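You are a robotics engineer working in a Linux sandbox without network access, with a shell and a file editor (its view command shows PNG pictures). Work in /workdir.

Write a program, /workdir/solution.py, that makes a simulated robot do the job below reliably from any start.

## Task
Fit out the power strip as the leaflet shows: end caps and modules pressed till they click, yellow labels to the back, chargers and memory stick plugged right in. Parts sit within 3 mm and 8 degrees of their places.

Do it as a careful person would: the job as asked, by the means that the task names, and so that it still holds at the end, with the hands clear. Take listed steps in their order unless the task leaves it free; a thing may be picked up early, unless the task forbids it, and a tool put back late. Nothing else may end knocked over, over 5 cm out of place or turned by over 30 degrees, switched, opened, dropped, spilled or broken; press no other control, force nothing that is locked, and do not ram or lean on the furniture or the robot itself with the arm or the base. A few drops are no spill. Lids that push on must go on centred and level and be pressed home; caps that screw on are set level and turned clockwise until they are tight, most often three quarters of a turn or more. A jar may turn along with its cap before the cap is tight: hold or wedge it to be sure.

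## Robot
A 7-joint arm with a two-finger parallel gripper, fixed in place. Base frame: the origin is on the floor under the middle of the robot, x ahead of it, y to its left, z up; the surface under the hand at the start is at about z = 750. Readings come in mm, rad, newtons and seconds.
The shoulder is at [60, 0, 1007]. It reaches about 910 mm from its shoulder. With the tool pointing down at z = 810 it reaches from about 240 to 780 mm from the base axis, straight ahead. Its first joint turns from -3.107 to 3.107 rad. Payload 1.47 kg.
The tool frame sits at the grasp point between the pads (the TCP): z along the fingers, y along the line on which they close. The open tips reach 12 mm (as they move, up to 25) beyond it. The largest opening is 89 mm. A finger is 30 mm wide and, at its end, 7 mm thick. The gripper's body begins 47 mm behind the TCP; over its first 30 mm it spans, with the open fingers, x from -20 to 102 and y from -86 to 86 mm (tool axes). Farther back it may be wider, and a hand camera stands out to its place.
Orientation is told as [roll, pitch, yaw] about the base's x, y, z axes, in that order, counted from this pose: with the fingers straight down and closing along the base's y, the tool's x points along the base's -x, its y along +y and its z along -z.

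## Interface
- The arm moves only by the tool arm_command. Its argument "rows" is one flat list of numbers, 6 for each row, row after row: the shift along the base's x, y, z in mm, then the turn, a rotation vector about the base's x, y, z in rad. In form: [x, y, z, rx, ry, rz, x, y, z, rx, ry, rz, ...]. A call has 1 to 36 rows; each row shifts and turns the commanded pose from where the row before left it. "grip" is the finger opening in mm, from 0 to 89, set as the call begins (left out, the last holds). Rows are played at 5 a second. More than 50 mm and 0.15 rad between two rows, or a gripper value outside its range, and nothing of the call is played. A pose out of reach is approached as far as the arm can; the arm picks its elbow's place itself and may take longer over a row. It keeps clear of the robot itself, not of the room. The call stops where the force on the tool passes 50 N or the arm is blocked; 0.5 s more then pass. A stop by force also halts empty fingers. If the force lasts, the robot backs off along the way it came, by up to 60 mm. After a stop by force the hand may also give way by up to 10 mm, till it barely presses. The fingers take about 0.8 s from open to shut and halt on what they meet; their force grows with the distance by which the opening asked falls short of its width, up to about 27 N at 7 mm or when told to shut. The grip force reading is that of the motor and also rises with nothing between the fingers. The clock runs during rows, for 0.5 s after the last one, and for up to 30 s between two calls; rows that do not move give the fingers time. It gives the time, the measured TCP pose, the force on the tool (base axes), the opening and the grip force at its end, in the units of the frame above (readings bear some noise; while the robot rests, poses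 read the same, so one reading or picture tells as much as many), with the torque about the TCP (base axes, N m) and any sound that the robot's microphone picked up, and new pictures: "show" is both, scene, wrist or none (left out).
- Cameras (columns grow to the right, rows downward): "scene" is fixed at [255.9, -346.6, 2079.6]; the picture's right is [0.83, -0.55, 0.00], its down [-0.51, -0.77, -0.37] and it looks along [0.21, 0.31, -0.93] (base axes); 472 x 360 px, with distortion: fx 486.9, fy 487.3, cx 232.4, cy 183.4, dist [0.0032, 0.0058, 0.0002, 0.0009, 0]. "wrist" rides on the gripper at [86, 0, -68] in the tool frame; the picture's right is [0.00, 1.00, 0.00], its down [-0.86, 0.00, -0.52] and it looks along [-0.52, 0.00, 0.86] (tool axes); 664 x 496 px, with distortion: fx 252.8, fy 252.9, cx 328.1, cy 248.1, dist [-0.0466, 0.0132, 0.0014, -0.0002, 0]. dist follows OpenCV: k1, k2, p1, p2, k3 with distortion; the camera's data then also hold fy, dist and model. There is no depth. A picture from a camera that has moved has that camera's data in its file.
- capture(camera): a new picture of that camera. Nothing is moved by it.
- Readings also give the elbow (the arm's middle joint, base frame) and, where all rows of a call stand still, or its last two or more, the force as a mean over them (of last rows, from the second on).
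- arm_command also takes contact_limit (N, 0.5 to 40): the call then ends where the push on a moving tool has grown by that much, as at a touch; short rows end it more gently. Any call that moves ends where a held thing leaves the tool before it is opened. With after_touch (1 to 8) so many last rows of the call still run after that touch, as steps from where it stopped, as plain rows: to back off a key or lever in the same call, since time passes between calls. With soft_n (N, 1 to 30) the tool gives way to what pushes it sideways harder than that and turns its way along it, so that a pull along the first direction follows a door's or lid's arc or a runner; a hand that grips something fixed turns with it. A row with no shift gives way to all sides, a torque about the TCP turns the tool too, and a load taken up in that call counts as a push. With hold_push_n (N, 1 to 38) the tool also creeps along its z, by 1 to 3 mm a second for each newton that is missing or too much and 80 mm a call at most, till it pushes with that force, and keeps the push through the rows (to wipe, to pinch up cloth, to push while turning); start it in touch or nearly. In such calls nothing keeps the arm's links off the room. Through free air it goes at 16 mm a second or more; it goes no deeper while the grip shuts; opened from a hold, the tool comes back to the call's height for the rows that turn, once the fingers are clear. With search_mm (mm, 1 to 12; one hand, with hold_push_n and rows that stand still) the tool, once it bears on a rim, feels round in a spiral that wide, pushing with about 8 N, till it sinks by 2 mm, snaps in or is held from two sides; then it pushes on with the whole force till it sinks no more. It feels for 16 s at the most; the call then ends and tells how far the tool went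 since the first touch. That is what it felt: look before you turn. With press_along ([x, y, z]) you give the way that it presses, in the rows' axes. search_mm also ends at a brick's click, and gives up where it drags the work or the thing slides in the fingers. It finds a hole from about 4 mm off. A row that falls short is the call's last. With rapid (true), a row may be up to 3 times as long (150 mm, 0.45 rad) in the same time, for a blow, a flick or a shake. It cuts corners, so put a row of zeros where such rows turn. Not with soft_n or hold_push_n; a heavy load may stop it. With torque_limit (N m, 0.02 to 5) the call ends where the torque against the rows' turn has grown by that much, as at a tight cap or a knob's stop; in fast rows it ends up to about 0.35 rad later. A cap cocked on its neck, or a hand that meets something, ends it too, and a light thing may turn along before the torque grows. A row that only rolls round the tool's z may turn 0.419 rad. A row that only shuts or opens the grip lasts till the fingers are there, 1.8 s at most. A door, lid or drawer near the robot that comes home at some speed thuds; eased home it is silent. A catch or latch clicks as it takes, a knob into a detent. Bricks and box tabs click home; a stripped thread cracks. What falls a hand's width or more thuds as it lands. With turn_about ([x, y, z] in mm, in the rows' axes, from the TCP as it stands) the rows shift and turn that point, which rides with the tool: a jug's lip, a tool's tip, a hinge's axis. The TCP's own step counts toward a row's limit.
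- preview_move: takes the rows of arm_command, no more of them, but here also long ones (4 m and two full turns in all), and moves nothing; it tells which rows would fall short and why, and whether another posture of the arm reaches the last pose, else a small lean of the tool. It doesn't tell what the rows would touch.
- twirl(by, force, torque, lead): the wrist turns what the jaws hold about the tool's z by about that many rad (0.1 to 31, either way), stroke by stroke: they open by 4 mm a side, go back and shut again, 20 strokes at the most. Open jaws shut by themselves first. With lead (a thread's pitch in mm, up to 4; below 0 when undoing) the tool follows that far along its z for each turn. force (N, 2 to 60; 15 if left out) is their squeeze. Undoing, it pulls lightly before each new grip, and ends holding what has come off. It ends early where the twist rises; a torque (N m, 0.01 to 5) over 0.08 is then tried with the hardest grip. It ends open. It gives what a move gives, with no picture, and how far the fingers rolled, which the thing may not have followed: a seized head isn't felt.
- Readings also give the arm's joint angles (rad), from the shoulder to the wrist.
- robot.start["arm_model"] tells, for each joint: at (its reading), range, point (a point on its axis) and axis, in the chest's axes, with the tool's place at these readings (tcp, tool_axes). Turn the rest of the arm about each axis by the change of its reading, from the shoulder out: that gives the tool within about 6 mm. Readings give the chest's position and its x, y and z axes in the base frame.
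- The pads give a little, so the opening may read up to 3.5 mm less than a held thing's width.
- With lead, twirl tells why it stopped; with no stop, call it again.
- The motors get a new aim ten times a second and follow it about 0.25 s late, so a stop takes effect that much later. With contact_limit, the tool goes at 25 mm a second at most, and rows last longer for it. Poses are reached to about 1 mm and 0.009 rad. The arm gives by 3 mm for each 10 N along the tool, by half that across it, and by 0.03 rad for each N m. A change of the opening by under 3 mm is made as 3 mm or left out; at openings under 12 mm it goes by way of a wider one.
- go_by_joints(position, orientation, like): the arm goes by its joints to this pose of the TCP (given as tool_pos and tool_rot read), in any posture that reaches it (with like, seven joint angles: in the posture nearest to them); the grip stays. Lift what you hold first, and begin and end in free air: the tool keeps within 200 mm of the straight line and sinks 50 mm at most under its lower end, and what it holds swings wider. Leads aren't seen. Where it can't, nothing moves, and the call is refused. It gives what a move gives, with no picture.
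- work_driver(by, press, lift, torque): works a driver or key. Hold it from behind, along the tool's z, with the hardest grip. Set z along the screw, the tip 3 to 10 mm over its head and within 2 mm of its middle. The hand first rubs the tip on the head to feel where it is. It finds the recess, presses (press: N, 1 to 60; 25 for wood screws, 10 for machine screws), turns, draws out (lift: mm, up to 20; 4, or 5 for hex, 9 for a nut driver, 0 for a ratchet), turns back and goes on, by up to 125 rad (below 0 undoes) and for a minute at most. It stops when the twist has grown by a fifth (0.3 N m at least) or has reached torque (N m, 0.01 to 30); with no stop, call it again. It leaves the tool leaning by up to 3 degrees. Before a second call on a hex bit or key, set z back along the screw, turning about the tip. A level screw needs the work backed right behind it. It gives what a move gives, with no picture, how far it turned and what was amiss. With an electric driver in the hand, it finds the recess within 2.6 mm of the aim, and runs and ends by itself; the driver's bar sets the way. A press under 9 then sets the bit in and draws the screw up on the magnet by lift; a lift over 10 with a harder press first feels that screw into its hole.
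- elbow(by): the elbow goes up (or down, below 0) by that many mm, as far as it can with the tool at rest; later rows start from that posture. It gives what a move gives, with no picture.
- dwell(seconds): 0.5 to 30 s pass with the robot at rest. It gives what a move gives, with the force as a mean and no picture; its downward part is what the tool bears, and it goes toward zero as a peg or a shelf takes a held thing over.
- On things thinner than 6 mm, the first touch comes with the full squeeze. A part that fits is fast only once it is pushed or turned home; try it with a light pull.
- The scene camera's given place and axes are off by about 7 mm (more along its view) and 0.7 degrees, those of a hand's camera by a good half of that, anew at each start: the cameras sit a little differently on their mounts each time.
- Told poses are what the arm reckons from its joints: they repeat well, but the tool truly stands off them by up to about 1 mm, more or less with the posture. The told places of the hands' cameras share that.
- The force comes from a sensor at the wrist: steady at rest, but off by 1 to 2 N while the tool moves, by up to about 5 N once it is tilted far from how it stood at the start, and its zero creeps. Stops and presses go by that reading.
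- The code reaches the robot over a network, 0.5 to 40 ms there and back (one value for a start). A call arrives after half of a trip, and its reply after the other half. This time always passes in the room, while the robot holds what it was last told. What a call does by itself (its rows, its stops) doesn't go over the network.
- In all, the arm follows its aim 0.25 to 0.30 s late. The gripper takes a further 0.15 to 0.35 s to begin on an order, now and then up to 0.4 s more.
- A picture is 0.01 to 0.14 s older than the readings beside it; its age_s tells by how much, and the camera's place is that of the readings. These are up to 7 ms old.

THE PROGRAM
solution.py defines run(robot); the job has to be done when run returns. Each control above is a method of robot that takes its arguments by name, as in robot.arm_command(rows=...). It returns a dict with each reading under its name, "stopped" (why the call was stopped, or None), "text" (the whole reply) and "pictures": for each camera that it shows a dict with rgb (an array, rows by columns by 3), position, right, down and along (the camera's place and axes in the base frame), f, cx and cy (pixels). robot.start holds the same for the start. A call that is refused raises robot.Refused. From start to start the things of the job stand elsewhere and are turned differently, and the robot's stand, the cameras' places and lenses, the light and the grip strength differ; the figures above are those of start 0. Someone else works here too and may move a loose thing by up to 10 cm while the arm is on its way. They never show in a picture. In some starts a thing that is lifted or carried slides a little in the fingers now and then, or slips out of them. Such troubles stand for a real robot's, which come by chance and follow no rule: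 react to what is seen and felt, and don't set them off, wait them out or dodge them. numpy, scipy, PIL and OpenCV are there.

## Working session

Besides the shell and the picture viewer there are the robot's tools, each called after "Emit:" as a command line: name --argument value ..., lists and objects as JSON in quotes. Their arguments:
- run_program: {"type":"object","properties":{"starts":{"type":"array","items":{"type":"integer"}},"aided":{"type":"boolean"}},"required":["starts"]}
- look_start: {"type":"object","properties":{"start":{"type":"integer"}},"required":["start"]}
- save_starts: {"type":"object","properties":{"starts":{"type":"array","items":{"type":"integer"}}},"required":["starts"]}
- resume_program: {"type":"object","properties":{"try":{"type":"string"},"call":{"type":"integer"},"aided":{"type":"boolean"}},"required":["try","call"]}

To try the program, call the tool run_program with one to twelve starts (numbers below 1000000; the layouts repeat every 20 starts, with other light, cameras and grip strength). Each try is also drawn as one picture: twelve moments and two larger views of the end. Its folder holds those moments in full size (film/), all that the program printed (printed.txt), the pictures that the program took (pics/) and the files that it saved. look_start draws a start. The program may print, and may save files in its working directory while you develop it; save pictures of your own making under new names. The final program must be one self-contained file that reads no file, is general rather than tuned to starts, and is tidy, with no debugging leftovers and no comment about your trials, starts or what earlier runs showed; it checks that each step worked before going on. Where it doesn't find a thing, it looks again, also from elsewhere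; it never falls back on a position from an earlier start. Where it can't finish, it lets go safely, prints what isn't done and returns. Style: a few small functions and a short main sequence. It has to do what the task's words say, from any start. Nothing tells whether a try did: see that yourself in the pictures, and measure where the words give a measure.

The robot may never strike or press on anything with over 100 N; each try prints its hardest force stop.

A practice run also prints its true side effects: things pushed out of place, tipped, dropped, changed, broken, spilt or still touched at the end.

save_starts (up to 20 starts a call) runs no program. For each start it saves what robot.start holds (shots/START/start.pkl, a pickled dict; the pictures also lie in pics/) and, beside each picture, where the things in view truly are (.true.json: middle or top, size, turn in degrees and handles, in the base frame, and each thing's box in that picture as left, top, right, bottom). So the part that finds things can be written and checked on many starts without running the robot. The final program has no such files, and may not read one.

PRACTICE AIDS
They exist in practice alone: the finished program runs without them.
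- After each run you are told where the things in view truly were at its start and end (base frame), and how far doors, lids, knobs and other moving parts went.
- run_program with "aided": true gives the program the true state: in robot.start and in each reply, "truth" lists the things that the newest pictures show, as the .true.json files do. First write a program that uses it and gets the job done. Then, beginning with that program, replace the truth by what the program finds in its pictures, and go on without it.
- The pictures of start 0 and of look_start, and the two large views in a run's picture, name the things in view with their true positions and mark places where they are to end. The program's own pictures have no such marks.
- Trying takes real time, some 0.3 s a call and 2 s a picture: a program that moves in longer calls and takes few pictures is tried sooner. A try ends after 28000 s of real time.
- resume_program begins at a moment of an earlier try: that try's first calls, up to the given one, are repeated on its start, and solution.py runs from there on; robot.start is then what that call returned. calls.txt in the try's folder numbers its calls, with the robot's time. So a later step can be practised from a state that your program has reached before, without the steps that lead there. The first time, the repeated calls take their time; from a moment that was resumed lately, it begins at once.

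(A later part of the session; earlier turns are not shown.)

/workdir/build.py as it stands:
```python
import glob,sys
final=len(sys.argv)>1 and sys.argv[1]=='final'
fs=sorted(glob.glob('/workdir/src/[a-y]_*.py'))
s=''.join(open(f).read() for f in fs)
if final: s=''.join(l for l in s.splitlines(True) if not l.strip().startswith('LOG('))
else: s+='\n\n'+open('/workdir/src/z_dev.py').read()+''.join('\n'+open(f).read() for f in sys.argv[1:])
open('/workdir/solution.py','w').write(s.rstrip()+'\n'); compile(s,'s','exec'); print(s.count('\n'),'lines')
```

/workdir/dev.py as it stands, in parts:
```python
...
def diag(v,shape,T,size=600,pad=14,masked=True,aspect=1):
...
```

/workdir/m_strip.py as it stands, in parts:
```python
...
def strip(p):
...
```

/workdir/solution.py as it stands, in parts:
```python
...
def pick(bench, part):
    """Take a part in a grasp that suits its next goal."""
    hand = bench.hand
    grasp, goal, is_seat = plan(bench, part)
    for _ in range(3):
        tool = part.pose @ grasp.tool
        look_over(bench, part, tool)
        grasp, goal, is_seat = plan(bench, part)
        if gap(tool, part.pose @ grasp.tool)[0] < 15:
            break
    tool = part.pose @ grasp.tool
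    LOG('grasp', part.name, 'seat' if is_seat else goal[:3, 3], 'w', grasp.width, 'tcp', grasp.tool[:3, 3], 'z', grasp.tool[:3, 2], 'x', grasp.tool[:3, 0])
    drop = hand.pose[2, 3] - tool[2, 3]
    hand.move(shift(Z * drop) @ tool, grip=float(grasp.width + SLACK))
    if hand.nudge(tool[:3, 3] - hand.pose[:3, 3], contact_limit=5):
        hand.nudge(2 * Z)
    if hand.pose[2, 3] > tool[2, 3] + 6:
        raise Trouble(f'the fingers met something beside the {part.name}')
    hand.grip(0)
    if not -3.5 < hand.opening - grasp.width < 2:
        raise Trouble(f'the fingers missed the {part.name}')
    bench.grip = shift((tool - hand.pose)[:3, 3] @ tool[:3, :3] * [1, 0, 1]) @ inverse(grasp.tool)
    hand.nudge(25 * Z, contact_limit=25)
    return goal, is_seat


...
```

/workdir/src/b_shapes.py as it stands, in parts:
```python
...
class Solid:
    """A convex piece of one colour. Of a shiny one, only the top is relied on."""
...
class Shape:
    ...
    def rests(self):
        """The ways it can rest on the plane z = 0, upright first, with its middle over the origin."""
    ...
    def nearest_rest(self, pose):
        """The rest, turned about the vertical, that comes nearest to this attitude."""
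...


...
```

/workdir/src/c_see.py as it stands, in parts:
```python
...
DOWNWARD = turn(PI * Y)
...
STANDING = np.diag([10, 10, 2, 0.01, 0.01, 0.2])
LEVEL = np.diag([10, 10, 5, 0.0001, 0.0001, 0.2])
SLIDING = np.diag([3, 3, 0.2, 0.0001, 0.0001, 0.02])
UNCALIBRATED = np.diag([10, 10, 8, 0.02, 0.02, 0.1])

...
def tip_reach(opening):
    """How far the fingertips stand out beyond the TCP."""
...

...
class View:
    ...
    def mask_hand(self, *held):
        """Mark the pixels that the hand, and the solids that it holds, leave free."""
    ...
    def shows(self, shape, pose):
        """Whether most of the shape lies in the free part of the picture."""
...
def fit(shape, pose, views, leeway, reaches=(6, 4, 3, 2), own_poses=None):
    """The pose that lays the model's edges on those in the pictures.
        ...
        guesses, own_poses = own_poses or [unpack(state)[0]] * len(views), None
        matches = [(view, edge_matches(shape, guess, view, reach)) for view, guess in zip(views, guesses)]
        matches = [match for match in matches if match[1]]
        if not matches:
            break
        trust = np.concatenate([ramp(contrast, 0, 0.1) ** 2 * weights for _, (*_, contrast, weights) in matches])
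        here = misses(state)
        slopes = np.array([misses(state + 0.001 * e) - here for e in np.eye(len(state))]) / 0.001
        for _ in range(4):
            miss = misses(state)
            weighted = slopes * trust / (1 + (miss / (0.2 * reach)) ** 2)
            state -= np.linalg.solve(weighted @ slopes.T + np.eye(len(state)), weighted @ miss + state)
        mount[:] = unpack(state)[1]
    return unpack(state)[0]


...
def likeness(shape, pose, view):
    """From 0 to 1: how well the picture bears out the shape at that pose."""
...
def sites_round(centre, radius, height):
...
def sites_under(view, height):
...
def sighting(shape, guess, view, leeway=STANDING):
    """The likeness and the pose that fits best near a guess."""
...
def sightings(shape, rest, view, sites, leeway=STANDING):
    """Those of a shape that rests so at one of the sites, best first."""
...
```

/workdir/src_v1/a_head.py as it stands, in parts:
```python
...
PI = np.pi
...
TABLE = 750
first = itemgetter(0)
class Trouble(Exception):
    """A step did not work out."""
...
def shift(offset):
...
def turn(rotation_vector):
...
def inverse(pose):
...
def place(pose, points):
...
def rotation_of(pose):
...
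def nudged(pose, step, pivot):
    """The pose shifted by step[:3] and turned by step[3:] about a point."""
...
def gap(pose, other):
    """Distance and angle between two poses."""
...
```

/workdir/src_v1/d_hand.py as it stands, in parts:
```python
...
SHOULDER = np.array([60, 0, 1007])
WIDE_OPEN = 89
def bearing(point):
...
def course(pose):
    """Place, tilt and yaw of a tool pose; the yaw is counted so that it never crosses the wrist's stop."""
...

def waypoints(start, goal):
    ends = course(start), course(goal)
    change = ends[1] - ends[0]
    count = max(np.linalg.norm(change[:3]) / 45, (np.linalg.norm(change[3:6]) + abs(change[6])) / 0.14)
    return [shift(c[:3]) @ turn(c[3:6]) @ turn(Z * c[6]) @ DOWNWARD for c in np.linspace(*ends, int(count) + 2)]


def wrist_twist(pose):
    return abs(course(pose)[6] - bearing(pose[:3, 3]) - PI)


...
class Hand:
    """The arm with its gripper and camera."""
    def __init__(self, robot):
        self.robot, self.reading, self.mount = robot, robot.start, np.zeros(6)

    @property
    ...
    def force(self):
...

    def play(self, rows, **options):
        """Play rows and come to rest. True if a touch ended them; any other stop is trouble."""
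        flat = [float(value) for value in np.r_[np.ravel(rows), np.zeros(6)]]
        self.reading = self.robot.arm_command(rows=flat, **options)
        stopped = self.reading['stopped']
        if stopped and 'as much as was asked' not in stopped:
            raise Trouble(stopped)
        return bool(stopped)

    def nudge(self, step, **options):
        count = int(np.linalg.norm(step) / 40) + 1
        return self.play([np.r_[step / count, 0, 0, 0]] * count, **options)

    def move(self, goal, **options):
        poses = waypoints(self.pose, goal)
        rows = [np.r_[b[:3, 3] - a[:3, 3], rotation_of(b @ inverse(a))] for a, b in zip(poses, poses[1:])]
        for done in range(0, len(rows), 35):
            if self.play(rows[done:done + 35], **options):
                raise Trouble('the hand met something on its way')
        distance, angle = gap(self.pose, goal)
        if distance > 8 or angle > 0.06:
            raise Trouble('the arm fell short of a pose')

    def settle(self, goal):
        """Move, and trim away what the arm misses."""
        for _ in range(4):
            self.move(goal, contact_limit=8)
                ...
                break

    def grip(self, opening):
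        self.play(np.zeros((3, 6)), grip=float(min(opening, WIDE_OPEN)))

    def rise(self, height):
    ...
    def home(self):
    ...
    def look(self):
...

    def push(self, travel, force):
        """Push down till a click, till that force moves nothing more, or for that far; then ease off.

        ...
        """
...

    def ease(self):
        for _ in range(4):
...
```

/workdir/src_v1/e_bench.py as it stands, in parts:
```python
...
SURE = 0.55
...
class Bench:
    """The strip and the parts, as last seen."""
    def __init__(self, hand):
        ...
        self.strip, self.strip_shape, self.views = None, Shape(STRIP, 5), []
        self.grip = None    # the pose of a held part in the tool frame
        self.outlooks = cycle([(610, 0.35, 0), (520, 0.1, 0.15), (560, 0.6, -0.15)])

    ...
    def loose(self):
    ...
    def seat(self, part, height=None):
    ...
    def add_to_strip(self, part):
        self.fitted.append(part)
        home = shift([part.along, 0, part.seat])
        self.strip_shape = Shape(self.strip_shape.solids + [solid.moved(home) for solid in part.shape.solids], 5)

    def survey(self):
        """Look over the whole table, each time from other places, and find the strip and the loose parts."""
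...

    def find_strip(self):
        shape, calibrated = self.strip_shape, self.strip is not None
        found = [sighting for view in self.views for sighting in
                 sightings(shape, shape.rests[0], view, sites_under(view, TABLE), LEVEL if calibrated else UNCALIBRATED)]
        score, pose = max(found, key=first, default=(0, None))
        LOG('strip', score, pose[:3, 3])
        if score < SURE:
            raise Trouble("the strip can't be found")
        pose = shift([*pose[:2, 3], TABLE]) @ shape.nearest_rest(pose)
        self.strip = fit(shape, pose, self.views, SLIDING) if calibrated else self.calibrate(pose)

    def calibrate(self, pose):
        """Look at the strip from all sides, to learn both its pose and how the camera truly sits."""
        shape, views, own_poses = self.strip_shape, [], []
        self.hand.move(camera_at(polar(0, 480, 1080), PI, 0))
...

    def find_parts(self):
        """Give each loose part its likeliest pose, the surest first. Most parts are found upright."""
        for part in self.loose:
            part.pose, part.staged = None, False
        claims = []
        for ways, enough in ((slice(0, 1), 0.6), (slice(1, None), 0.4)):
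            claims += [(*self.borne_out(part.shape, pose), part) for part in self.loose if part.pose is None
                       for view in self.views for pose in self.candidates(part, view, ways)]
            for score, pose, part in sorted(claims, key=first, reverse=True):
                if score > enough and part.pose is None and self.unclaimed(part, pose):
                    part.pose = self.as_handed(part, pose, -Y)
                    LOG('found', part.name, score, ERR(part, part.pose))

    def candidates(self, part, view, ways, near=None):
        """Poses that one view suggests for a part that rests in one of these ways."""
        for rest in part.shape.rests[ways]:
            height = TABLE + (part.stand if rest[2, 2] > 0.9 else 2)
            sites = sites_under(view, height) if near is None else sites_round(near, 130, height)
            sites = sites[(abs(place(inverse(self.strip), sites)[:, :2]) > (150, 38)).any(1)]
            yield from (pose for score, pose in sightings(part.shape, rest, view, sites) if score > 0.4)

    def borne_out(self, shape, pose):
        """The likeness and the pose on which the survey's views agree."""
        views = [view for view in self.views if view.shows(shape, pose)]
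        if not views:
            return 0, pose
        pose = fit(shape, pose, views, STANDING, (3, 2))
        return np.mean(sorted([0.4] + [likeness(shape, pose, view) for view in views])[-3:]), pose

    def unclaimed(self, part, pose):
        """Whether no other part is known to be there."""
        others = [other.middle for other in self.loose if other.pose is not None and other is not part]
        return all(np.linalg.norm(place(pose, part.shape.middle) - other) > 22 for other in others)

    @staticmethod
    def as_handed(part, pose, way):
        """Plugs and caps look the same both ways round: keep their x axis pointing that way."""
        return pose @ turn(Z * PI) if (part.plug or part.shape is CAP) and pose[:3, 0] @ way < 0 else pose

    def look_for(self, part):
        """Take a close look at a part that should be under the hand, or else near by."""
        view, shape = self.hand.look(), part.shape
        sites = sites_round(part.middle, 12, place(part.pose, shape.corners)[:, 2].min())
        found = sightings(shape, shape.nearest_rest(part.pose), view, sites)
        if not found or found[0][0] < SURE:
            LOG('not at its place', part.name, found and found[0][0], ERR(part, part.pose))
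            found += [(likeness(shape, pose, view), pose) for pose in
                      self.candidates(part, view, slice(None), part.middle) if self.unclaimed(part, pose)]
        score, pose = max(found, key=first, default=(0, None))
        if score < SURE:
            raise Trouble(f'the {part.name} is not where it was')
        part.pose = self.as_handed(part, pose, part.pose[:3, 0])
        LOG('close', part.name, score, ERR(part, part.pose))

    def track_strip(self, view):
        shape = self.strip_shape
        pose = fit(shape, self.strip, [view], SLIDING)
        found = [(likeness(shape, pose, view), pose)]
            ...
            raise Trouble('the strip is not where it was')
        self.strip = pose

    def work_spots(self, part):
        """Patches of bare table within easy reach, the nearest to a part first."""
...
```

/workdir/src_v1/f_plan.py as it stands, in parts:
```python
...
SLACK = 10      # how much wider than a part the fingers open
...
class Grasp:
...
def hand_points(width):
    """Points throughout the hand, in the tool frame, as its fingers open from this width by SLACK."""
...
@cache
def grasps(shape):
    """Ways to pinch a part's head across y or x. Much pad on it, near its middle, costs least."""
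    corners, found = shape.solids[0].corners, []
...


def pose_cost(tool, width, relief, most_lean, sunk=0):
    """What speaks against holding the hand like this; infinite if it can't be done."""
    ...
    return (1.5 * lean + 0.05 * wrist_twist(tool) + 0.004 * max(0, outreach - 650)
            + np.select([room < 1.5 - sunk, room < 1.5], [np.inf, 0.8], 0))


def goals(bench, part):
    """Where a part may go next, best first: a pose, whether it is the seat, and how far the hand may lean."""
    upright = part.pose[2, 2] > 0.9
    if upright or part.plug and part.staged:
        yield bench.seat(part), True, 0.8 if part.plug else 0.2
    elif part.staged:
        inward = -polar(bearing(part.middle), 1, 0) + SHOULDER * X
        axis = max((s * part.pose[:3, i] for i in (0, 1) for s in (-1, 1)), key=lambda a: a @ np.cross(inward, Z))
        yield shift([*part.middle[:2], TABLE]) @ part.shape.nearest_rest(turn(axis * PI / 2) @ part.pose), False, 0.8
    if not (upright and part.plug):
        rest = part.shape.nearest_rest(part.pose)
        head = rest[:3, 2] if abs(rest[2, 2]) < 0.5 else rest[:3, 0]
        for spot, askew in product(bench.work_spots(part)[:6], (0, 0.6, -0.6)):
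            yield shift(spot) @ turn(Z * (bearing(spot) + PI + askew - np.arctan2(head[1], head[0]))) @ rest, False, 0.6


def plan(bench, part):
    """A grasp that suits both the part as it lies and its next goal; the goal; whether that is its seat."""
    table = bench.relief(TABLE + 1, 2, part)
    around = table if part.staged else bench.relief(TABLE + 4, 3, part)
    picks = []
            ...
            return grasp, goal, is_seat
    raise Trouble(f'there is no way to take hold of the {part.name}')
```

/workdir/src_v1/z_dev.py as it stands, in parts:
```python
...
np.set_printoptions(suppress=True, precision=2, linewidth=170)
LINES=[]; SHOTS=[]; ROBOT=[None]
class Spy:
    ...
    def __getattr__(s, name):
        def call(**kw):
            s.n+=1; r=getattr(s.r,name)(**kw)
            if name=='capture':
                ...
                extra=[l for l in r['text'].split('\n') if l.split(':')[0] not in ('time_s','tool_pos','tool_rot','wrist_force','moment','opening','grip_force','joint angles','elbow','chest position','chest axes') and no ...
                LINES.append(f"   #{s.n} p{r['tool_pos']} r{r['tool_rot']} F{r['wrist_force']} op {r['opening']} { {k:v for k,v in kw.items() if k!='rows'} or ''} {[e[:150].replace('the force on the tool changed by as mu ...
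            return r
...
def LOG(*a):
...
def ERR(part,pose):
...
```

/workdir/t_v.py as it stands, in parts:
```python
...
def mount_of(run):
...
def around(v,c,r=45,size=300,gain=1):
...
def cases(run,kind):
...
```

```bash
cd /workdir && export OMP_NUM_THREADS=1 OPENBLAS_NUM_THREADS=1 && cat > ed.py <<'E'
def sub(p,a,b):
    p='/workdir/src/'+p; s=open(p).read(); assert s.count(a)==1,(p,a,s.count(a)); open(p,'w').write(s.replace(a,b))
def between(p,a,b,new):
    """replace from the start of a up to the start of b"""
    p='/workdir/src/'+p; s=open(p).read(); assert s.count(a)==1,(p,a,s.count(a)); i=s.index(a); j=s.index(b,i+1) if b else len(s); open(p,'w').write(s[:i]+new+s[j:])
E
python - <<'E'
from ed import *
p='d_hand.py'
between(p,'def waypoints','def wrist_twist','''def waypoints(start, goal, corners=()):
    """Poses one row apart, on a way that passes over the corners."""
    ends = course(start), course(goal)
    change, line = ends[1] - ends[0], np.array([point[:2] for point in (ends[0], *corners, ends[1])])
    run = np.r_[0, np.linalg.norm(np.diff(line, axis=0), axis=1).cumsum()]
    count = max(np.hypot(run[-1], change[2]) / 45, (np.linalg.norm(change[3:6]) + abs(change[6])) / 0.14)
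    steps = np.linspace(*ends, int(count) + 2)
    steps[:, :2] = np.transpose([np.interp(np.linspace(0, run[-1], len(steps)), run, axis) for axis in line.T])
    return [shift(step[:3]) @ turn(step[3:6]) @ turn(Z * step[6]) @ DOWNWARD for step in steps]


''')
sub(p,'''        self.robot, self.reading, self.mount = robot, robot.start, np.zeros(6)
''','''        self.robot, self.reading = robot, robot.start
        self.mount = np.zeros(6)    # how far the camera truly sits off its told place
        self.held = None            # a held part's pose in the tool frame
        self.clicks = 0
''')
between(p,'    def play','    def nudge','''    def play(self, rows, **options):
        """Play rows and come to rest. True if a touch or the end of a search stopped them."""
        flat, opening = [float(value) for value in np.r_[np.ravel(rows), np.zeros(6)]], self.opening
        self.reading = self.robot.arm_command(rows=flat, **options)
        self.clicks += 'snap' in self.reading['text']
        stopped = self.reading['stopped']
        if self.held is not None and self.opening < opening - 4:
            self.held = None
            raise Trouble('it slipped out of the fingers')
        if stopped and 'as much as was asked' not in stopped and 'search_mm' not in options:
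            raise Trouble(stopped)
        return bool(stopped)

''')
sub(p,'''    def move(self, goal, **options):
        poses = waypoints(self.pose, goal)''','''    def move(self, goal, corners=(), **options):
        poses = waypoints(self.pose, goal, corners)''')
between(p,'    def settle','    def grip','')
between(p,'    def push','    def ease','''    def feel_in(self, force, width):
        """Sink till something bears, feel round for the way in, and push. True if it clicked."""
        clicks = self.clicks
        self.play(np.zeros((2, 6)), hold_push_n=force, search_mm=width, press_along=[0, 0, -1])
        self.ease()
        return self.clicks > clicks

    def push(self, travel, force):
        """Push down till a click, till that force moves nothing more, or for that far. True if it clicked.

        Sideways force is relieved as it grows.
        """
        floor, clicks = self.pose[2, 3] - travel, self.clicks
        self.nudge(-Z * travel, contact_limit=5)
        for _ in range(40):
            height, borne = self.pose[2, 3], self.force[2]
            if self.clicks > clicks or height < floor + 1.5:
                break
            self.nudge(np.r_[self.force[:2] / 10, -np.clip((force + 2 - borne) / 2, 0, 3)])
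            if min(borne, self.force[2]) > force and height - self.pose[2, 3] < 0.15:
                break
        self.ease()
        return self.clicks > clicks

''')
sub(p,'''        for _ in range(4):
            if np.linalg.norm(self.force) > 3:''','''        for _ in range(3):
            if np.linalg.norm(self.force) > 4:''')

p='e_bench.py'
sub(p,"        self.grip = None    # the pose of a held part in the tool frame\n","")
between(p,'    def find_strip','    def calibrate','''    def find_strip(self):
        shape, known = self.strip_shape, self.strip is not None
        found = [sighting(shape, self.strip, view, SLIDING) for view in self.views] if known else []
        if max(found, key=first, default=[0])[0] < 0.7:
            for view in self.views:
                found += sightings(shape, shape.rests[0], view, sites_under(view, TABLE), LEVEL if known else UNCALIBRATED)
        score, pose = max(found, key=first, default=(0, None))
        LOG('strip', score, pose[:3, 3])
        if score < SURE:
            raise Trouble("the strip can't be found")
        pose = shift([*pose[:2, 3], self.strip[2, 3] if known else TABLE]) @ shape.nearest_rest(pose)
        self.strip = fit(shape, pose, self.views, SLIDING) if known else self.calibrate(pose)

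''')
between(p,'    def find_parts','    def unclaimed','''    def find_parts(self):
        """Give each loose part its likeliest pose, the surest first. The search widens for those still missing."""
        claims = [(*self.borne_out(part, part.pose), part) for part in self.loose if part.pose is not None]
        for part in self.loose:
            part.pose, part.staged = None, False
        for search, enough in ((self.in_place, 0.7), (self.standing, 0.6), (self.fallen, 0.4)):
            claims += [(*self.borne_out(part, pose), part) for part in self.loose if part.pose is None
                       for pose in search(part)]
            for score, pose, part in sorted(claims, key=first, reverse=True):
                if score > enough and part.pose is None and self.unclaimed(part, pose):
                    part.pose = self.as_handed(part, pose, self.strip[:3, 0] if self.on_strip(pose[:3, 3]) else -Y)
                    LOG('found', part.name, score, ERR(part, part.pose))

    def in_place(self, part):
        """Poses for the next part, in case it fell into its place."""
        return [self.seat(part, height) for height in range(part.seat, part.mouth + 1, 4) if part is self.loose[0]]

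    def standing(self, part):
        return [pose for view in self.views for pose in self.candidates(part, view, part.shape.rests[:1])]

    def fallen(self, part):
        return [pose for view in self.views for pose in self.candidates(part, view, part.shape.rests[1:])]

    def on_strip(self, points):
        return (abs(place(inverse(self.strip), points)[..., :2]) < (150, 38)).all(-1)

    def candidates(self, part, view, rests, near=None):
        """Poses that one view suggests for a part that rests in one of these ways, off the strip."""
        for rest in rests:
            height = TABLE + (part.stand if rest[2, 2] > 0.9 else 2)
            sites = sites_under(view, height) if near is None else sites_round(near, 130, height)
            found = sightings(part.shape, rest, view, sites[~self.on_strip(sites)])
            yield from (pose for score, pose in found if score > 0.4)

    def borne_out(self, part, pose):
        """The likeness and the pose on which the survey's views agree."""
        shape = part.shape.without_foot if self.on_strip(pose[:3, 3]) else part.shape
        views = [view for view in self.views if view.shows(shape, pose)]
        if not views:
            return 0, pose
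        pose = fit(shape, pose, views, STANDING, (3, 2))
        return np.mean(sorted([0.4] + [likeness(shape, pose, view) for view in views])[-3:]), pose

''')
sub(p,'''        others = [other.middle for other in self.loose if other.pose is not None and other is not part]
        return all(np.linalg.norm(place(pose, part.shape.middle) - other) > 22 for other in others)''','''        others = [other.middle for other in self.parts if other.pose is not None and other is not part]
        return all(np.linalg.norm(place(pose, part.shape.middle) - other) > 18 for other in others)''')
between(p,'    def look_for','    def track_strip','''    def look_for(self, part):
        """Take a close look at a part that should be under the hand, or else near by."""
        view, shape = self.hand.look(), part.shape
        sites = sites_round(part.middle, 12, place(part.pose, shape.corners)[:, 2].min())
        found = [sighting(shape, part.pose, view), *sightings(shape, shape.nearest_rest(part.pose), view, sites)]
        score, pose = max(found, key=first)
        if score < 0.7:
            LOG('not at its place', part.name, score, ERR(part, part.pose))
            found += [(likeness(shape, pose, view) - 0.08, pose) for pose in
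                      self.candidates(part, view, shape.rests, part.middle) if self.unclaimed(part, pose)]
            score, pose = max(found, key=first)
        if score < 0.5:
            raise Trouble('it is not where it was')
        part.staged &= np.linalg.norm(place(pose, shape.middle) - part.middle) < 30
        part.pose = self.as_handed(part, pose, part.pose[:3, 0])
        LOG('close', part.name, score, ERR(part, part.pose))

''')
sub(p,'''        self.strip = pose

    def work''','''        self.strip = pose

    def work''')
sub(p,'''        self.fitted.append(part)
''','''        self.fitted.append(part)
        part.pose = self.seat(part)
''')

p='f_plan.py'
between(p,'@cache\ndef grasps','def pose_cost','''def side_of(solid, axes):
    """A solid's width along the tool's y, and the tool's x and z of each square mm of its side."""
    low, high = solid.corners.min(0), solid.corners.max(0)
    side = product(*([(a + b) / 2] if abs(across) > 0.5 else np.arange(a + 0.5, b)
                     for a, b, across in zip(low, high, axes[:3, 1])))
    x, _, z = (np.array(list(side)) @ axes[:3, :3]).T
    return round(abs(axes[:3, 1]) @ (high - low)), x, z


@cache
def grasps(shape):
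    """Ways to pinch a part's head, or a stout foot, across y or x. Much pad on it, near its middle, costs least."""
    found, stout = [], np.ptp(shape.solids[1].corners, axis=0).min() > 10
    for spin, lean in product(np.arange(4) * PI / 2, np.radians(range(-180, 180, 10))):
        axes = turn(Z * spin) @ turn(Y * lean) @ DOWNWARD
        sides = [side_of(solid, axes) for solid in shape.solids[:1 + stout]]
        middle, nearest = shape.middle @ axes[:3, :3], (shape.corners @ axes[:3, 2]).min()
        for (width, x, z), depth, offset in product(sides, (6, 10, 13, 16, 20, 25), range(-18, 19, 3)):
            centre, tip = x.mean() + offset, z.min() - 0.5 + depth
            area = np.sum((abs(x - centre) < 14.5) & (z < tip))
            head_between = x is not sides[0][1] and np.any((abs(sides[0][1] - centre) < 18) & (sides[0][2] < tip + 3))
            if area > 30 and tip - nearest < 55 and not head_between:
                cost = 0.015 * abs(centre - middle[0]) - 0.7 * np.log(min(area, 350)) + abs(np.sin(spin))
                found.append(Grasp(axes @ shift([centre, 0, tip - tip_reach(width)]), width, cost + 0.005 * depth))
    return found


''')
sub(p,"np.select([room < 1.5 - sunk, room < 1.5], [np.inf, 0.8], 0))","np.select([room < 0.5 - sunk, room < 0.5], [np.inf, 0.8], 0))")
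between(p,'def goals','def plan','''def goals(bench, part):
    """Where a part may go next, best first: a pose, whether it is the seat, and how far the hand may lean."""
    upright = part.pose[2, 2] > 0.9
    if upright or part.plug and part.staged:
        yield bench.seat(part), True, 0.8 if part.plug else 0.2
    if upright and part.plug:
        return
    rest = part.shape.nearest_rest(part.pose)
    head = rest[:3, 2] if abs(rest[2, 2]) < 0.5 else max(rest[:3, 0], -rest[:3, 0], key=lambda way: -way @ part.middle)
    rest = turn(Z * (PI - np.arctan2(head[1], head[0]))) @ rest
    places = [shift(spot) @ turn(Z * (bearing(spot) + askew))
              for spot, askew in product(bench.work_spots(part)[:10], (0, 0.6, -0.6))]
    if part.staged and not upright and not part.plug:
        tipped = part.shape.nearest_rest(turn(Y * PI / 2) @ rest)
        yield from ((spot @ tipped, False, 0.8) for spot in places)
    yield from ((spot @ rest, False, 0.6) for spot in places)


''')
sub(p,"around = table if part.staged else bench.relief(TABLE + 4, 3, part)","around = table if part.staged else bench.relief(min(TABLE + 5, part.middle[2] - 2), 3, part)")
sub(p,"raise Trouble(f'there is no way to take hold of the {part.name}')","raise Trouble('there is no way to take hold of it')")
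E
cat > src/g_steps.py <<'E'
# ---------------------------------------------------------------- the steps

def lane(bench, start, goal):
    """Corners of a way along the strip's near side, if the straight way leads far over the strip."""
    line = np.linspace(start[:3, 3], goal[:3, 3], 50)
    if bench.on_strip(line).mean() * np.linalg.norm(line[-1] - line[0]) < 50:
        return []
    ends = place(inverse(bench.strip), [line[0], line[-1], SHOULDER])
    return [place(bench.strip, [np.clip(end[0], -210, 210), 95 * np.sign(ends[2, 1]), 0]) for end in ends[:2]]


def travel(bench, goal, part=None):
    """Take the hand, and the part that it holds, to a pose, low over all that is on the way."""
    hand, points, corners = bench.hand, hand_points(round(bench.hand.opening)), []
    if part:
        points, corners = np.vstack([points, place(hand.held, part.shape.corners)]), lane(bench, hand.pose, goal)
    relief = bench.relief(TABLE + 48, 25, part)
    height = max(pose[2, 3] - relief.room(pose, points) for pose in waypoints(hand.pose, goal, corners)) + 10
    hand.rise(height)
    hand.move(shift(Z * max(0, height - goal[2, 3])) @ goal, corners)
    if height > goal[2, 3] + 2:
        hand.move(goal, contact_limit=8)


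def look_over(bench, part, tool):
    """Look at a part from above a tool pose, with the fingers out of the way."""
    relief = bench.relief(TABLE + 48, 10)
    travel(bench, shift(Z * max(50, 10 - relief.room(tool, hand_points(WIDE_OPEN)))) @ tool)
    if bench.hand.opening < WIDE_OPEN - 3:
        bench.hand.grip(WIDE_OPEN)
    bench.look_for(part)


def pick(bench, part):
    """Take a part in a grasp that suits its next goal. Returns that goal, and whether it is the seat."""
    hand = bench.hand
    grasp, goal, is_seat = plan(bench, part)
    for _ in range(3):
        expected = part.middle
        look_over(bench, part, part.pose @ grasp.tool)
        grasp, goal, is_seat = plan(bench, part)
        if np.linalg.norm(part.middle - expected) < 10:
            break
    tool = part.pose @ grasp.tool
    LOG('grasp', part.name, 'seat' if is_seat else goal[:3, 3], 'w', grasp.width, 'tcp', grasp.tool[:3, 3], 'z', grasp.tool[:3, 2], 'x', grasp.tool[:3, 0])
    if gap(hand.pose, tool)[1] > 0.3:
        travel(bench, shift(Z * 50) @ tool)
    hand.move(shift(Z * (hand.pose - tool)[2, 3]) @ tool, grip=float(grasp.width + SLACK))
    if hand.nudge((tool - hand.pose)[:3, 3], contact_limit=5):
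        hand.nudge(2 * Z)
    if hand.pose[2, 3] > tool[2, 3] + 6:
        raise Trouble('the fingers met something beside it')
    hand.grip(0)
    if not -3.5 < hand.opening - grasp.width < 2:
        raise Trouble('the fingers missed it')
    hand.held = shift((tool - hand.pose)[:3, 3] @ tool[:3, :3] * [1, 0, 1]) @ inverse(grasp.tool)
    hand.nudge(25 * Z, contact_limit=25)
    return goal, is_seat


def measure_grip(hand, part, swivels=(0,)):
    """See how the part sits in the fingers, as it may slide and swivel there. Returns the view."""
    view, found = hand.look(), []
    leeway = np.kron(np.eye(2), view.tool[:3, :3]) @ np.diag([1, 0.5, 3, 0.005, 0.02 if part.plug else 0.04, 0.005])
    for swivel, slide in product(swivels, (0, 3, 6, 9)):
        guess = nudged(view.tool @ hand.held, np.r_[-Z * slide, view.tool[:3, 1] * swivel], place(view.tool, 18 * Z))
        pose = fit(part.shape, guess, [view], leeway, (4, 3, 2, 2))
        found.append((likeness(part.shape, pose, view) - 0.01 * slide - 0.5 * abs(swivel), pose))
    score, pose = max(found, key=first)
    LOG('held', part.name, score, ERR(part, pose), 'moved', (inverse(view.tool) @ pose - hand.held)[:3, 3], np.degrees(rotation_of(inverse(view.tool) @ pose @ inverse(hand.held))))
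    if score > 0.25:
        hand.held = inverse(view.tool) @ pose
    view.mask_hand(Solid(place(hand.held, part.shape.corners)))
    return view


def bring(bench, part, pose):
    travel(bench, pose @ inverse(bench.hand.held), part)


def let_go(hand, part):
    part.pose, hand.held = hand.pose @ hand.held, None
    hand.grip(hand.opening + SLACK)
    hand.nudge(45 * Z)


def set_down(bench, part, pose):
    """Set the held part on the table or a tray, or a plug back into its holder."""
    hand, into_holder = bench.hand, part.plug and pose[2, 2] > 0.9
    bring(bench, part, shift(35 * Z) @ pose)
    measure_grip(hand, part)
    hand.move(shift(Z * (28 if into_holder else 8)) @ pose @ inverse(hand.held), contact_limit=8)
    if into_holder:
        hand.feel_in(9, 5)
    else:
        hand.nudge(-16 * Z, contact_limit=3)
        hand.ease()
    let_go(hand, part)


def line_up(bench, part, swivels):
    """Hold the part a little over its mouth, by sight."""
    hand = bench.hand
    for _ in range(3):
        bring(bench, part, bench.seat(part, 68))
        bench.track_strip(measure_grip(hand, part, swivels))
        if np.linalg.norm((hand.pose @ hand.held - bench.seat(part))[:2, 3]) < 8:
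            break
    for height in (66, part.mouth + 9):
        hand.move(bench.seat(part, height) @ inverse(hand.held), contact_limit=8)


def held_height(bench):
    return (bench.hand.pose @ bench.hand.held - bench.strip)[2, 3]


def insert(bench, part):
    """Lead the held part into its place, press it home if the fingers can follow that far, and let go."""
    hand = bench.hand
    for attempt in range(4):
        line_up(bench, part, (0, 0.12, -0.12) if attempt else (0,))
        room = bench.relief(TABLE, 1, part).room(hand.pose, hand_points(round(hand.opening)))
        part.pressed = hand.feel_in(28 if room > held_height(bench) - part.seat - 2 else 10, 3 + attempt)
        LOG('inserted', part.name, part.pressed, 'over seat', held_height(bench) - part.seat, 'room', room)
        if part.pressed or held_height(bench) < part.mouth - 8:
            return let_go(hand, part)
        hand.nudge(15 * Z)
    raise Trouble("it won't go in")


def press_home(bench, part):
    """Press on the part with the fingertips, to either side of its middle."""
    hand, corners = bench.hand, part.shape.solids[0].corners
    opening, top = max(0, np.ptp(corners[:, 0]) - 17), corners[:, 2].max()
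    tool = min((bench.seat(part) @ shift(Z * (top + tip_reach(opening))) @ turn(Z * spin) @ DOWNWARD
                for spin in (PI / 2, -PI / 2)), key=wrist_twist)
    above = (part.pose - bench.seat(part))[2, 3] + 8
    travel(bench, shift(Z * (above + 20)) @ tool)
    hand.grip(opening)
    hand.move(shift(Z * above) @ tool, contact_limit=8)
    clicked = hand.push(above + 5, 33)
    part.pressed = clicked or abs((hand.pose - tool)[2, 3]) < 2.5
    LOG('pressed', part.name, clicked, 'over seat', (hand.pose - tool)[2, 3])
    part.pose = shift(Z * (hand.pose - tool)[2, 3]) @ bench.seat(part)
    hand.nudge(45 * Z)


def check_place(bench, part):
    """Look at a part that was just put into the strip."""
    bench.hand.grip(WIDE_OPEN)
    view, shape = bench.hand.look(), part.shape.without_foot
    guesses = [part.pose, bench.seat(part), bench.seat(part, part.seat + 4)]
    score, part.pose = max((sighting(shape, guess, view, SEATED) for guess in guesses), key=first)
    LOG('check', part.name, score, (inverse(bench.seat(part)) @ part.pose)[:3, 3], ERR(part, part.pose))
    if score < 0.35:
        raise Trouble('it is not seen in its place')


def in_mouth(bench, part):
    """Whether the part sticks in its place, the right way round, home or not."""
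    off = inverse(bench.seat(part)) @ part.pose
    return (np.linalg.norm(off[:2, 3]) < 4 and off[2, 3] < part.mouth - part.seat - 2
            and np.linalg.norm(rotation_of(off)) < 0.14)


def advance(bench, part):
    """Do the next thing for a part."""
    if part.pose is None:
        raise Trouble("it can't be found")
    if in_mouth(bench, part):
        press_home(bench, part)
        return check_place(bench, part)
    part.pressed = False
    goal, is_seat = pick(bench, part)
    if is_seat:
        insert(bench, part)
        return check_place(bench, part)
    set_down(bench, part, goal)
    part.staged = True


def free_hand(bench, part):
    """After trouble: put back what is still held, and get clear."""
    hand = bench.hand
    hand.ease()
    if hand.held is not None:
        set_down(bench, part, part.pose)
    elif 5 < hand.opening < WIDE_OPEN - 3:
        hand.grip(hand.opening + 6)
    hand.rise(950)


def fit_part(bench, part):
    """Work on a part till it is home. After any trouble, look everything over again."""
    lost = bench.strip is None
    for _ in range(14):
        try:
            if lost:
                free_hand(bench, part)
                bench.survey()
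                lost = False
            advance(bench, part)
            if part.pressed and in_mouth(bench, part):
                return bench.add_to_strip(part)
        except Trouble as trouble:
            print(f'{part.name}: {trouble}; looking again')
            LOG('TROUBLE', trouble)
            lost = True
    free_hand(bench, part)
    raise Trouble(f'the {part.name} is not home after many tries')


def run(robot):
    bench = Bench(Hand(robot))
    try:
        bench.hand.home()
        for part in bench.parts:
            fit_part(bench, part)
        print('The strip is fitted out.')
    except (Trouble, robot.Refused) as trouble:
        print(f'Stopped: {trouble}. Not done:', ', '.join(part.name for part in bench.loose))
    bench.hand.rise(1000)
E
python - <<'E'
from ed import *
sub('c_see.py',"UNCALIBRATED =","SEATED = np.diag([1, 1, 3, 0.01, 0.01, 0.02])\nUNCALIBRATED =")
sub('z_dev.py',"            s.n+=1; r=","            if s.last.get('time_s',0)>LIMIT[0] or sum('TROUBLE' in l for l in LINES)>LIMIT[1]: raise RuntimeError('dev limit')\n            s.n+=1; r=")
sub('z_dev.py',"LINES=[];","LIMIT=[900,4]; LINES=[];")
sub('z_dev.py','f"   #{s.n} p','f"   #{s.n} t{r[\'time_s\']:.0f} p')
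sub('z_dev.py',"[-900:]","[-(60 if 'dev limit' in traceback.format_exc()[-30:] else 900):]")
E
(PLAN=1 python t_survey.py 0 1 2 3 4 5 > v/o1.txt 2>&1 &  PLAN=1 python t_survey.py 6 7 8 9 10 11 > v/o2.txt 2>&1; wait); cat v/o1.txt v/o2.txt | cut -c1-420
```

```text
0 left en:0.99/1 right e:0.97/1 switch :0.74/2 white s:0.91/0 orange :0.73/0 usb mod:0.88/1 network:0.74/1 video m:0.86/1 blank m:0.77/1 white c:0.83/1 black c:0.78/1 memory :0.68/1 22 spots 32
     left :S w57 l0 x-6 d16 | right:S w57 l0 x6 d20 | switc:S w45 l0 x0 d12 | white:S w45 l0 x0 d10 | orang:S w45 l0 x0 d10 | usb m:S w45 l0 x9 d10 | netwo:S w45 l0 x9 d10 | video:[446. 211.] w45 l5 x24 d34 | blank:S w45 l0 x-0 d13 | white:S w20 l0 x0 d14 | black:S w20 l0 x0 d13 | memor:S w18 l10 x2 d24 12
1 left en:0.99/1 right e:0.99/1 switch :0.63/1 white s:0.88/1 orange :0.66/3 usb mod:0.88/1 network:0.63/1 video m:0.95/2 blank m:0.68/1 white c:0.78/1 black c:0.75/2 memory :0.76/1 20 spots 34
     left :S w57 l0 x-6 d16 | right:S w57 l0 x6 d20 | switc:S w45 l10 x20 d22 | white:S w45 l0 x0 d10 | orang:[440. 260.] w45 l20 x-0 d16 | usb m:S w45 l0 x6 d10 | netwo:S w45 l0 x9 d10 | video:[491.  87.] w45 l5 x-27 d34 | blank:S w45 l0 x-0 d13 | white:S w20 l0 x0 d14 | black:S w20 l0 x0 d13 | memor:S w18 l10 x2 d24 11
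2 left en:0.93/1 right e:0.73/2 switch :0.67/2 white s:0.86/0 orange :0.69/1 usb mod:0.85/0 network:0.65/0 video m:0.85/0 blank m:0.78/1 white c:0.80/1 black c:0.77/2 memory :0.71/1 20 spots 8
     left :S w57 l0 x-6 d16 | right:S w57 l0 x6 d20 | switc:S w45 l1 x0 d12 | white:S w45 l0 x0 d10 | orang:S w45 l0 x0 d10 | usb m:S w45 l0 x9 d10 | netwo:S w45 l0 x6 d10 | video:[366. 315.] w45 l5 x24 d34 | blank:S w45 l0 x-0 d13 | white:S w20 l0 x0 d14 | black:S w20 l0 x0 d13 | memor:S w18 l0 x0 d25 13
3 left en:0.99/1 right e:0.99/1 switch :0.68/2 white s:0.77/1 orange :0.71/1 usb mod:0.83/1 network:0.65/1 video m:0.69/1 blank m:0.76/1 white c:0.88/1 black c:0.83/1 memory :0.73/1 19 spots 12
     left :S w57 l0 x-6 d16 | right:S w57 l0 x6 d20 | switc:S w45 l0 x0 d12 | white:S w45 l0 x0 d10 | orang:S w45 l0 x0 d10 | usb m:S w45 l0 x9 d10 | netwo:S w45 l0 x6 d10 | video:[365. 257.] w45 l5 x27 d34 | blank:S w45 l0 x-0 d13 | white:S w20 l0 x0 d14 | black:S w20 l0 x0 d13 | memor:S w18 l0 x0 d25 13
4 left en:0.99/1 right e:0.99/1 switch :0.69/2 white s:0.85/1 orange :0.85/1 usb mod:0.90/1 network:0.78/0 video m:0.70/1 blank m:0.74/1 white c:0.73/1 black c:0.75/1 memory :0.68/1 17 spots 15
     left :S w57 l0 x-6 d16 | right:S w57 l0 x6 d20 | switc:S w45 l0 x0 d12 | white:S w45 l0 x0 d10 | orang:S w45 l0 x0 d10 | usb m:S w45 l1 x6 d10 | netwo:S w45 l0 x9 d10 | video:[365. 257.] w45 l5 x-27 d34 | blank:S w45 l0 x-0 d13 | white:S w20 l0 x0 d14 | black:S w20 l0 x0 d13 | memor:S w18 l0 x3 d25 12
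5 left en:1.00/1 right e:0.78/1 switch :0.60/1 white s:0.88/1 orange :0.64/1 usb mod:0.84/0 network:0.65/1 video m:0.72/1 blank m:0.63/1 white c:0.83/1 black c:0.76/1 memory :0.79/1 29 spots 19
     left :S w57 l0 x-6 d16 | right:S w57 l0 x6 d20 | switc:S w45 l10 x10 d10 | white:S w45 l0 x0 d10 | orang:[380. 330.] w45 l30 x13 d20 | usb m:S w45 l0 x9 d10 | netwo:S w45 l0 x6 d10 | video:[427. 309.] w45 l5 x27 d34 | blank:S w45 l0 x-0 d13 | white:S w20 l0 x0 d14 | black:S w20 l0 x0 d13 | memor:S w18 l0 x0 d25 12
6 left en:0.99/1 right e:0.97/1 switch :0.59/1 white s:0.83/1 orange :0.70/1 usb mod:0.86/1 network:0.67/1 video m:0.74/1 blank m:0.63/1 white c:0.89/1 black c:0.80/1 memory :0.85/1 32 spots 12
     left :S w57 l0 x-6 d16 | right:S w57 l0 x6 d20 | switc:S w45 l0 x0 d12 | white:S w45 l0 x0 d10 | orang:S w45 l10 x10 d7 | usb m:S w45 l0 x9 d10 | netwo:S w45 l0 x6 d10 | video:[366. 315.] w45 l5 x27 d34 | blank:S w45 l0 x-0 d13 | white:S w20 l0 x0 d14 | black:S w20 l0 x0 d13 | memor:S w18 l0 x0 d25 13
7 left en:1.00/1 right e:1.00/1 switch :0.71/2 white s:0.85/1 orange :0.86/1 usb mod:0.87/1 network:0.77/1 video m:0.65/2 blank m:0.74/1 white c:0.88/0 black c:0.66/1 memory :0.73/1 22 spots 6
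     left :S w57 l0 x-6 d16 | right:S w57 l0 x6 d20 | switc:S w45 l0 x0 d12 | white:S w45 l0 x0 d10 | orang:S w45 l0 x0 d10 | usb m:S w45 l1 x9 d10 | netwo:S w45 l0 x6 d10 | video:[308. 313.] w45 l5 x27 d34 | blank:S w45 l0 x-0 d13 | white:S w20 l0 x0 d14 | black:S w20 l0 x0 d13 | memor:S w18 l0 x0 d25 13
8 left en:1.00/1 right e:0.98/1 switch :0.63/1 white s:0.84/1 orange :0.73/1 usb mod:0.85/1 network:0.65/1 video m:0.70/1 blank m:0.69/1 white c:0.84/1 black c:0.80/1 memory :0.72/1 19 spots 21
     left :S w57 l0 x-6 d16 | right:S w57 l0 x6 d20 | switc:S w45 l0 x0 d12 | white:S w45 l0 x0 d10 | orang:S w45 l10 x17 d19 | usb m:S w45 l0 x9 d10 | netwo:S w45 l0 x9 d10 | video:[390. 226.] w45 l5 x27 d34 | blank:S w45 l0 x-0 d13 | white:S w20 l0 x0 d14 | black:S w20 l0 x0 d13 | memor:S w18 l0 x0 d25 12
9 left en:0.97/2 right e:0.96/1 switch :0.75/1 white s:0.90/1 orange :0.89/2 usb mod:0.90/1 network:0.77/2 video m:0.69/1 blank m:0.62/1 white c:0.76/1 black c:0.74/1 memory :0.68/0 20 spots 10
     left :S w57 l1 x-6 d16 | right:S w57 l0 x6 d20 | switc:S w45 l0 x0 d12 | white:S w45 l0 x0 d10 | orang:S w45 l0 x0 d10 | usb m:S w45 l1 x9 d10 | netwo:S w45 l0 x6 d10 | video:[365. 257.] w45 l5 x27 d34 | blank:S w45 l0 x-0 d13 | white:S w20 l0 x0 d14 | black:S w20 l0 x0 d13 | memor:S w18 l0 x0 d25 11
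10 left en:0.96/1 right e:0.95/1 switch :0.62/1 white s:0.91/1 orange :0.63/2 usb mod:0.86/1 network:0.68/1 video m:0.73/1 blank m:0.62/1 white c:0.91/1 black c:0.83/1 memory :0.81/1 18 spots 22
     left :S w57 l0 x-6 d20 | right:S w57 l0 x6 d20 | switc:S w45 l10 x10 d10 | white:S w45 l0 x0 d10 | orang:[412. 296.] w45 l30 x13 d20 | usb m:S w45 l0 x9 d10 | netwo:S w45 l0 x6 d10 | video:[456. 271.] w45 l5 x27 d34 | blank:S w45 l0 x-0 d13 | white:S w20 l0 x0 d14 | black:S w20 l0 x0 d13 | memor:S w18 l0 x0 d25 12
11 left en:0.99/1 right e:0.98/1 switch :0.67/1 white s:0.86/1 orange :0.71/1 usb mod:0.86/1 network:0.70/1 video m:0.71/1 blank m:0.69/2 white c:0.85/1 black c:0.78/1 memory :0.66/1 22 spots 12
     left :S w57 l0 x-6 d16 | right:S w57 l0 x6 d20 | switc:S w45 l0 x0 d12 | white:S w45 l0 x0 d10 | orang:S w45 l0 x0 d10 | usb m:S w45 l1 x6 d10 | netwo:S w45 l0 x6 d10 | video:[366. 315.] w45 l5 x27 d34 | blank:S w45 l0 x-0 d13 | white:S w20 l0 x0 d14 | black:S w20 l0 x0 d13 | memor:S w18 l0 x0 d25 13
```

```bash
cd /workdir && python build.py
```

```text
1209 lines
```

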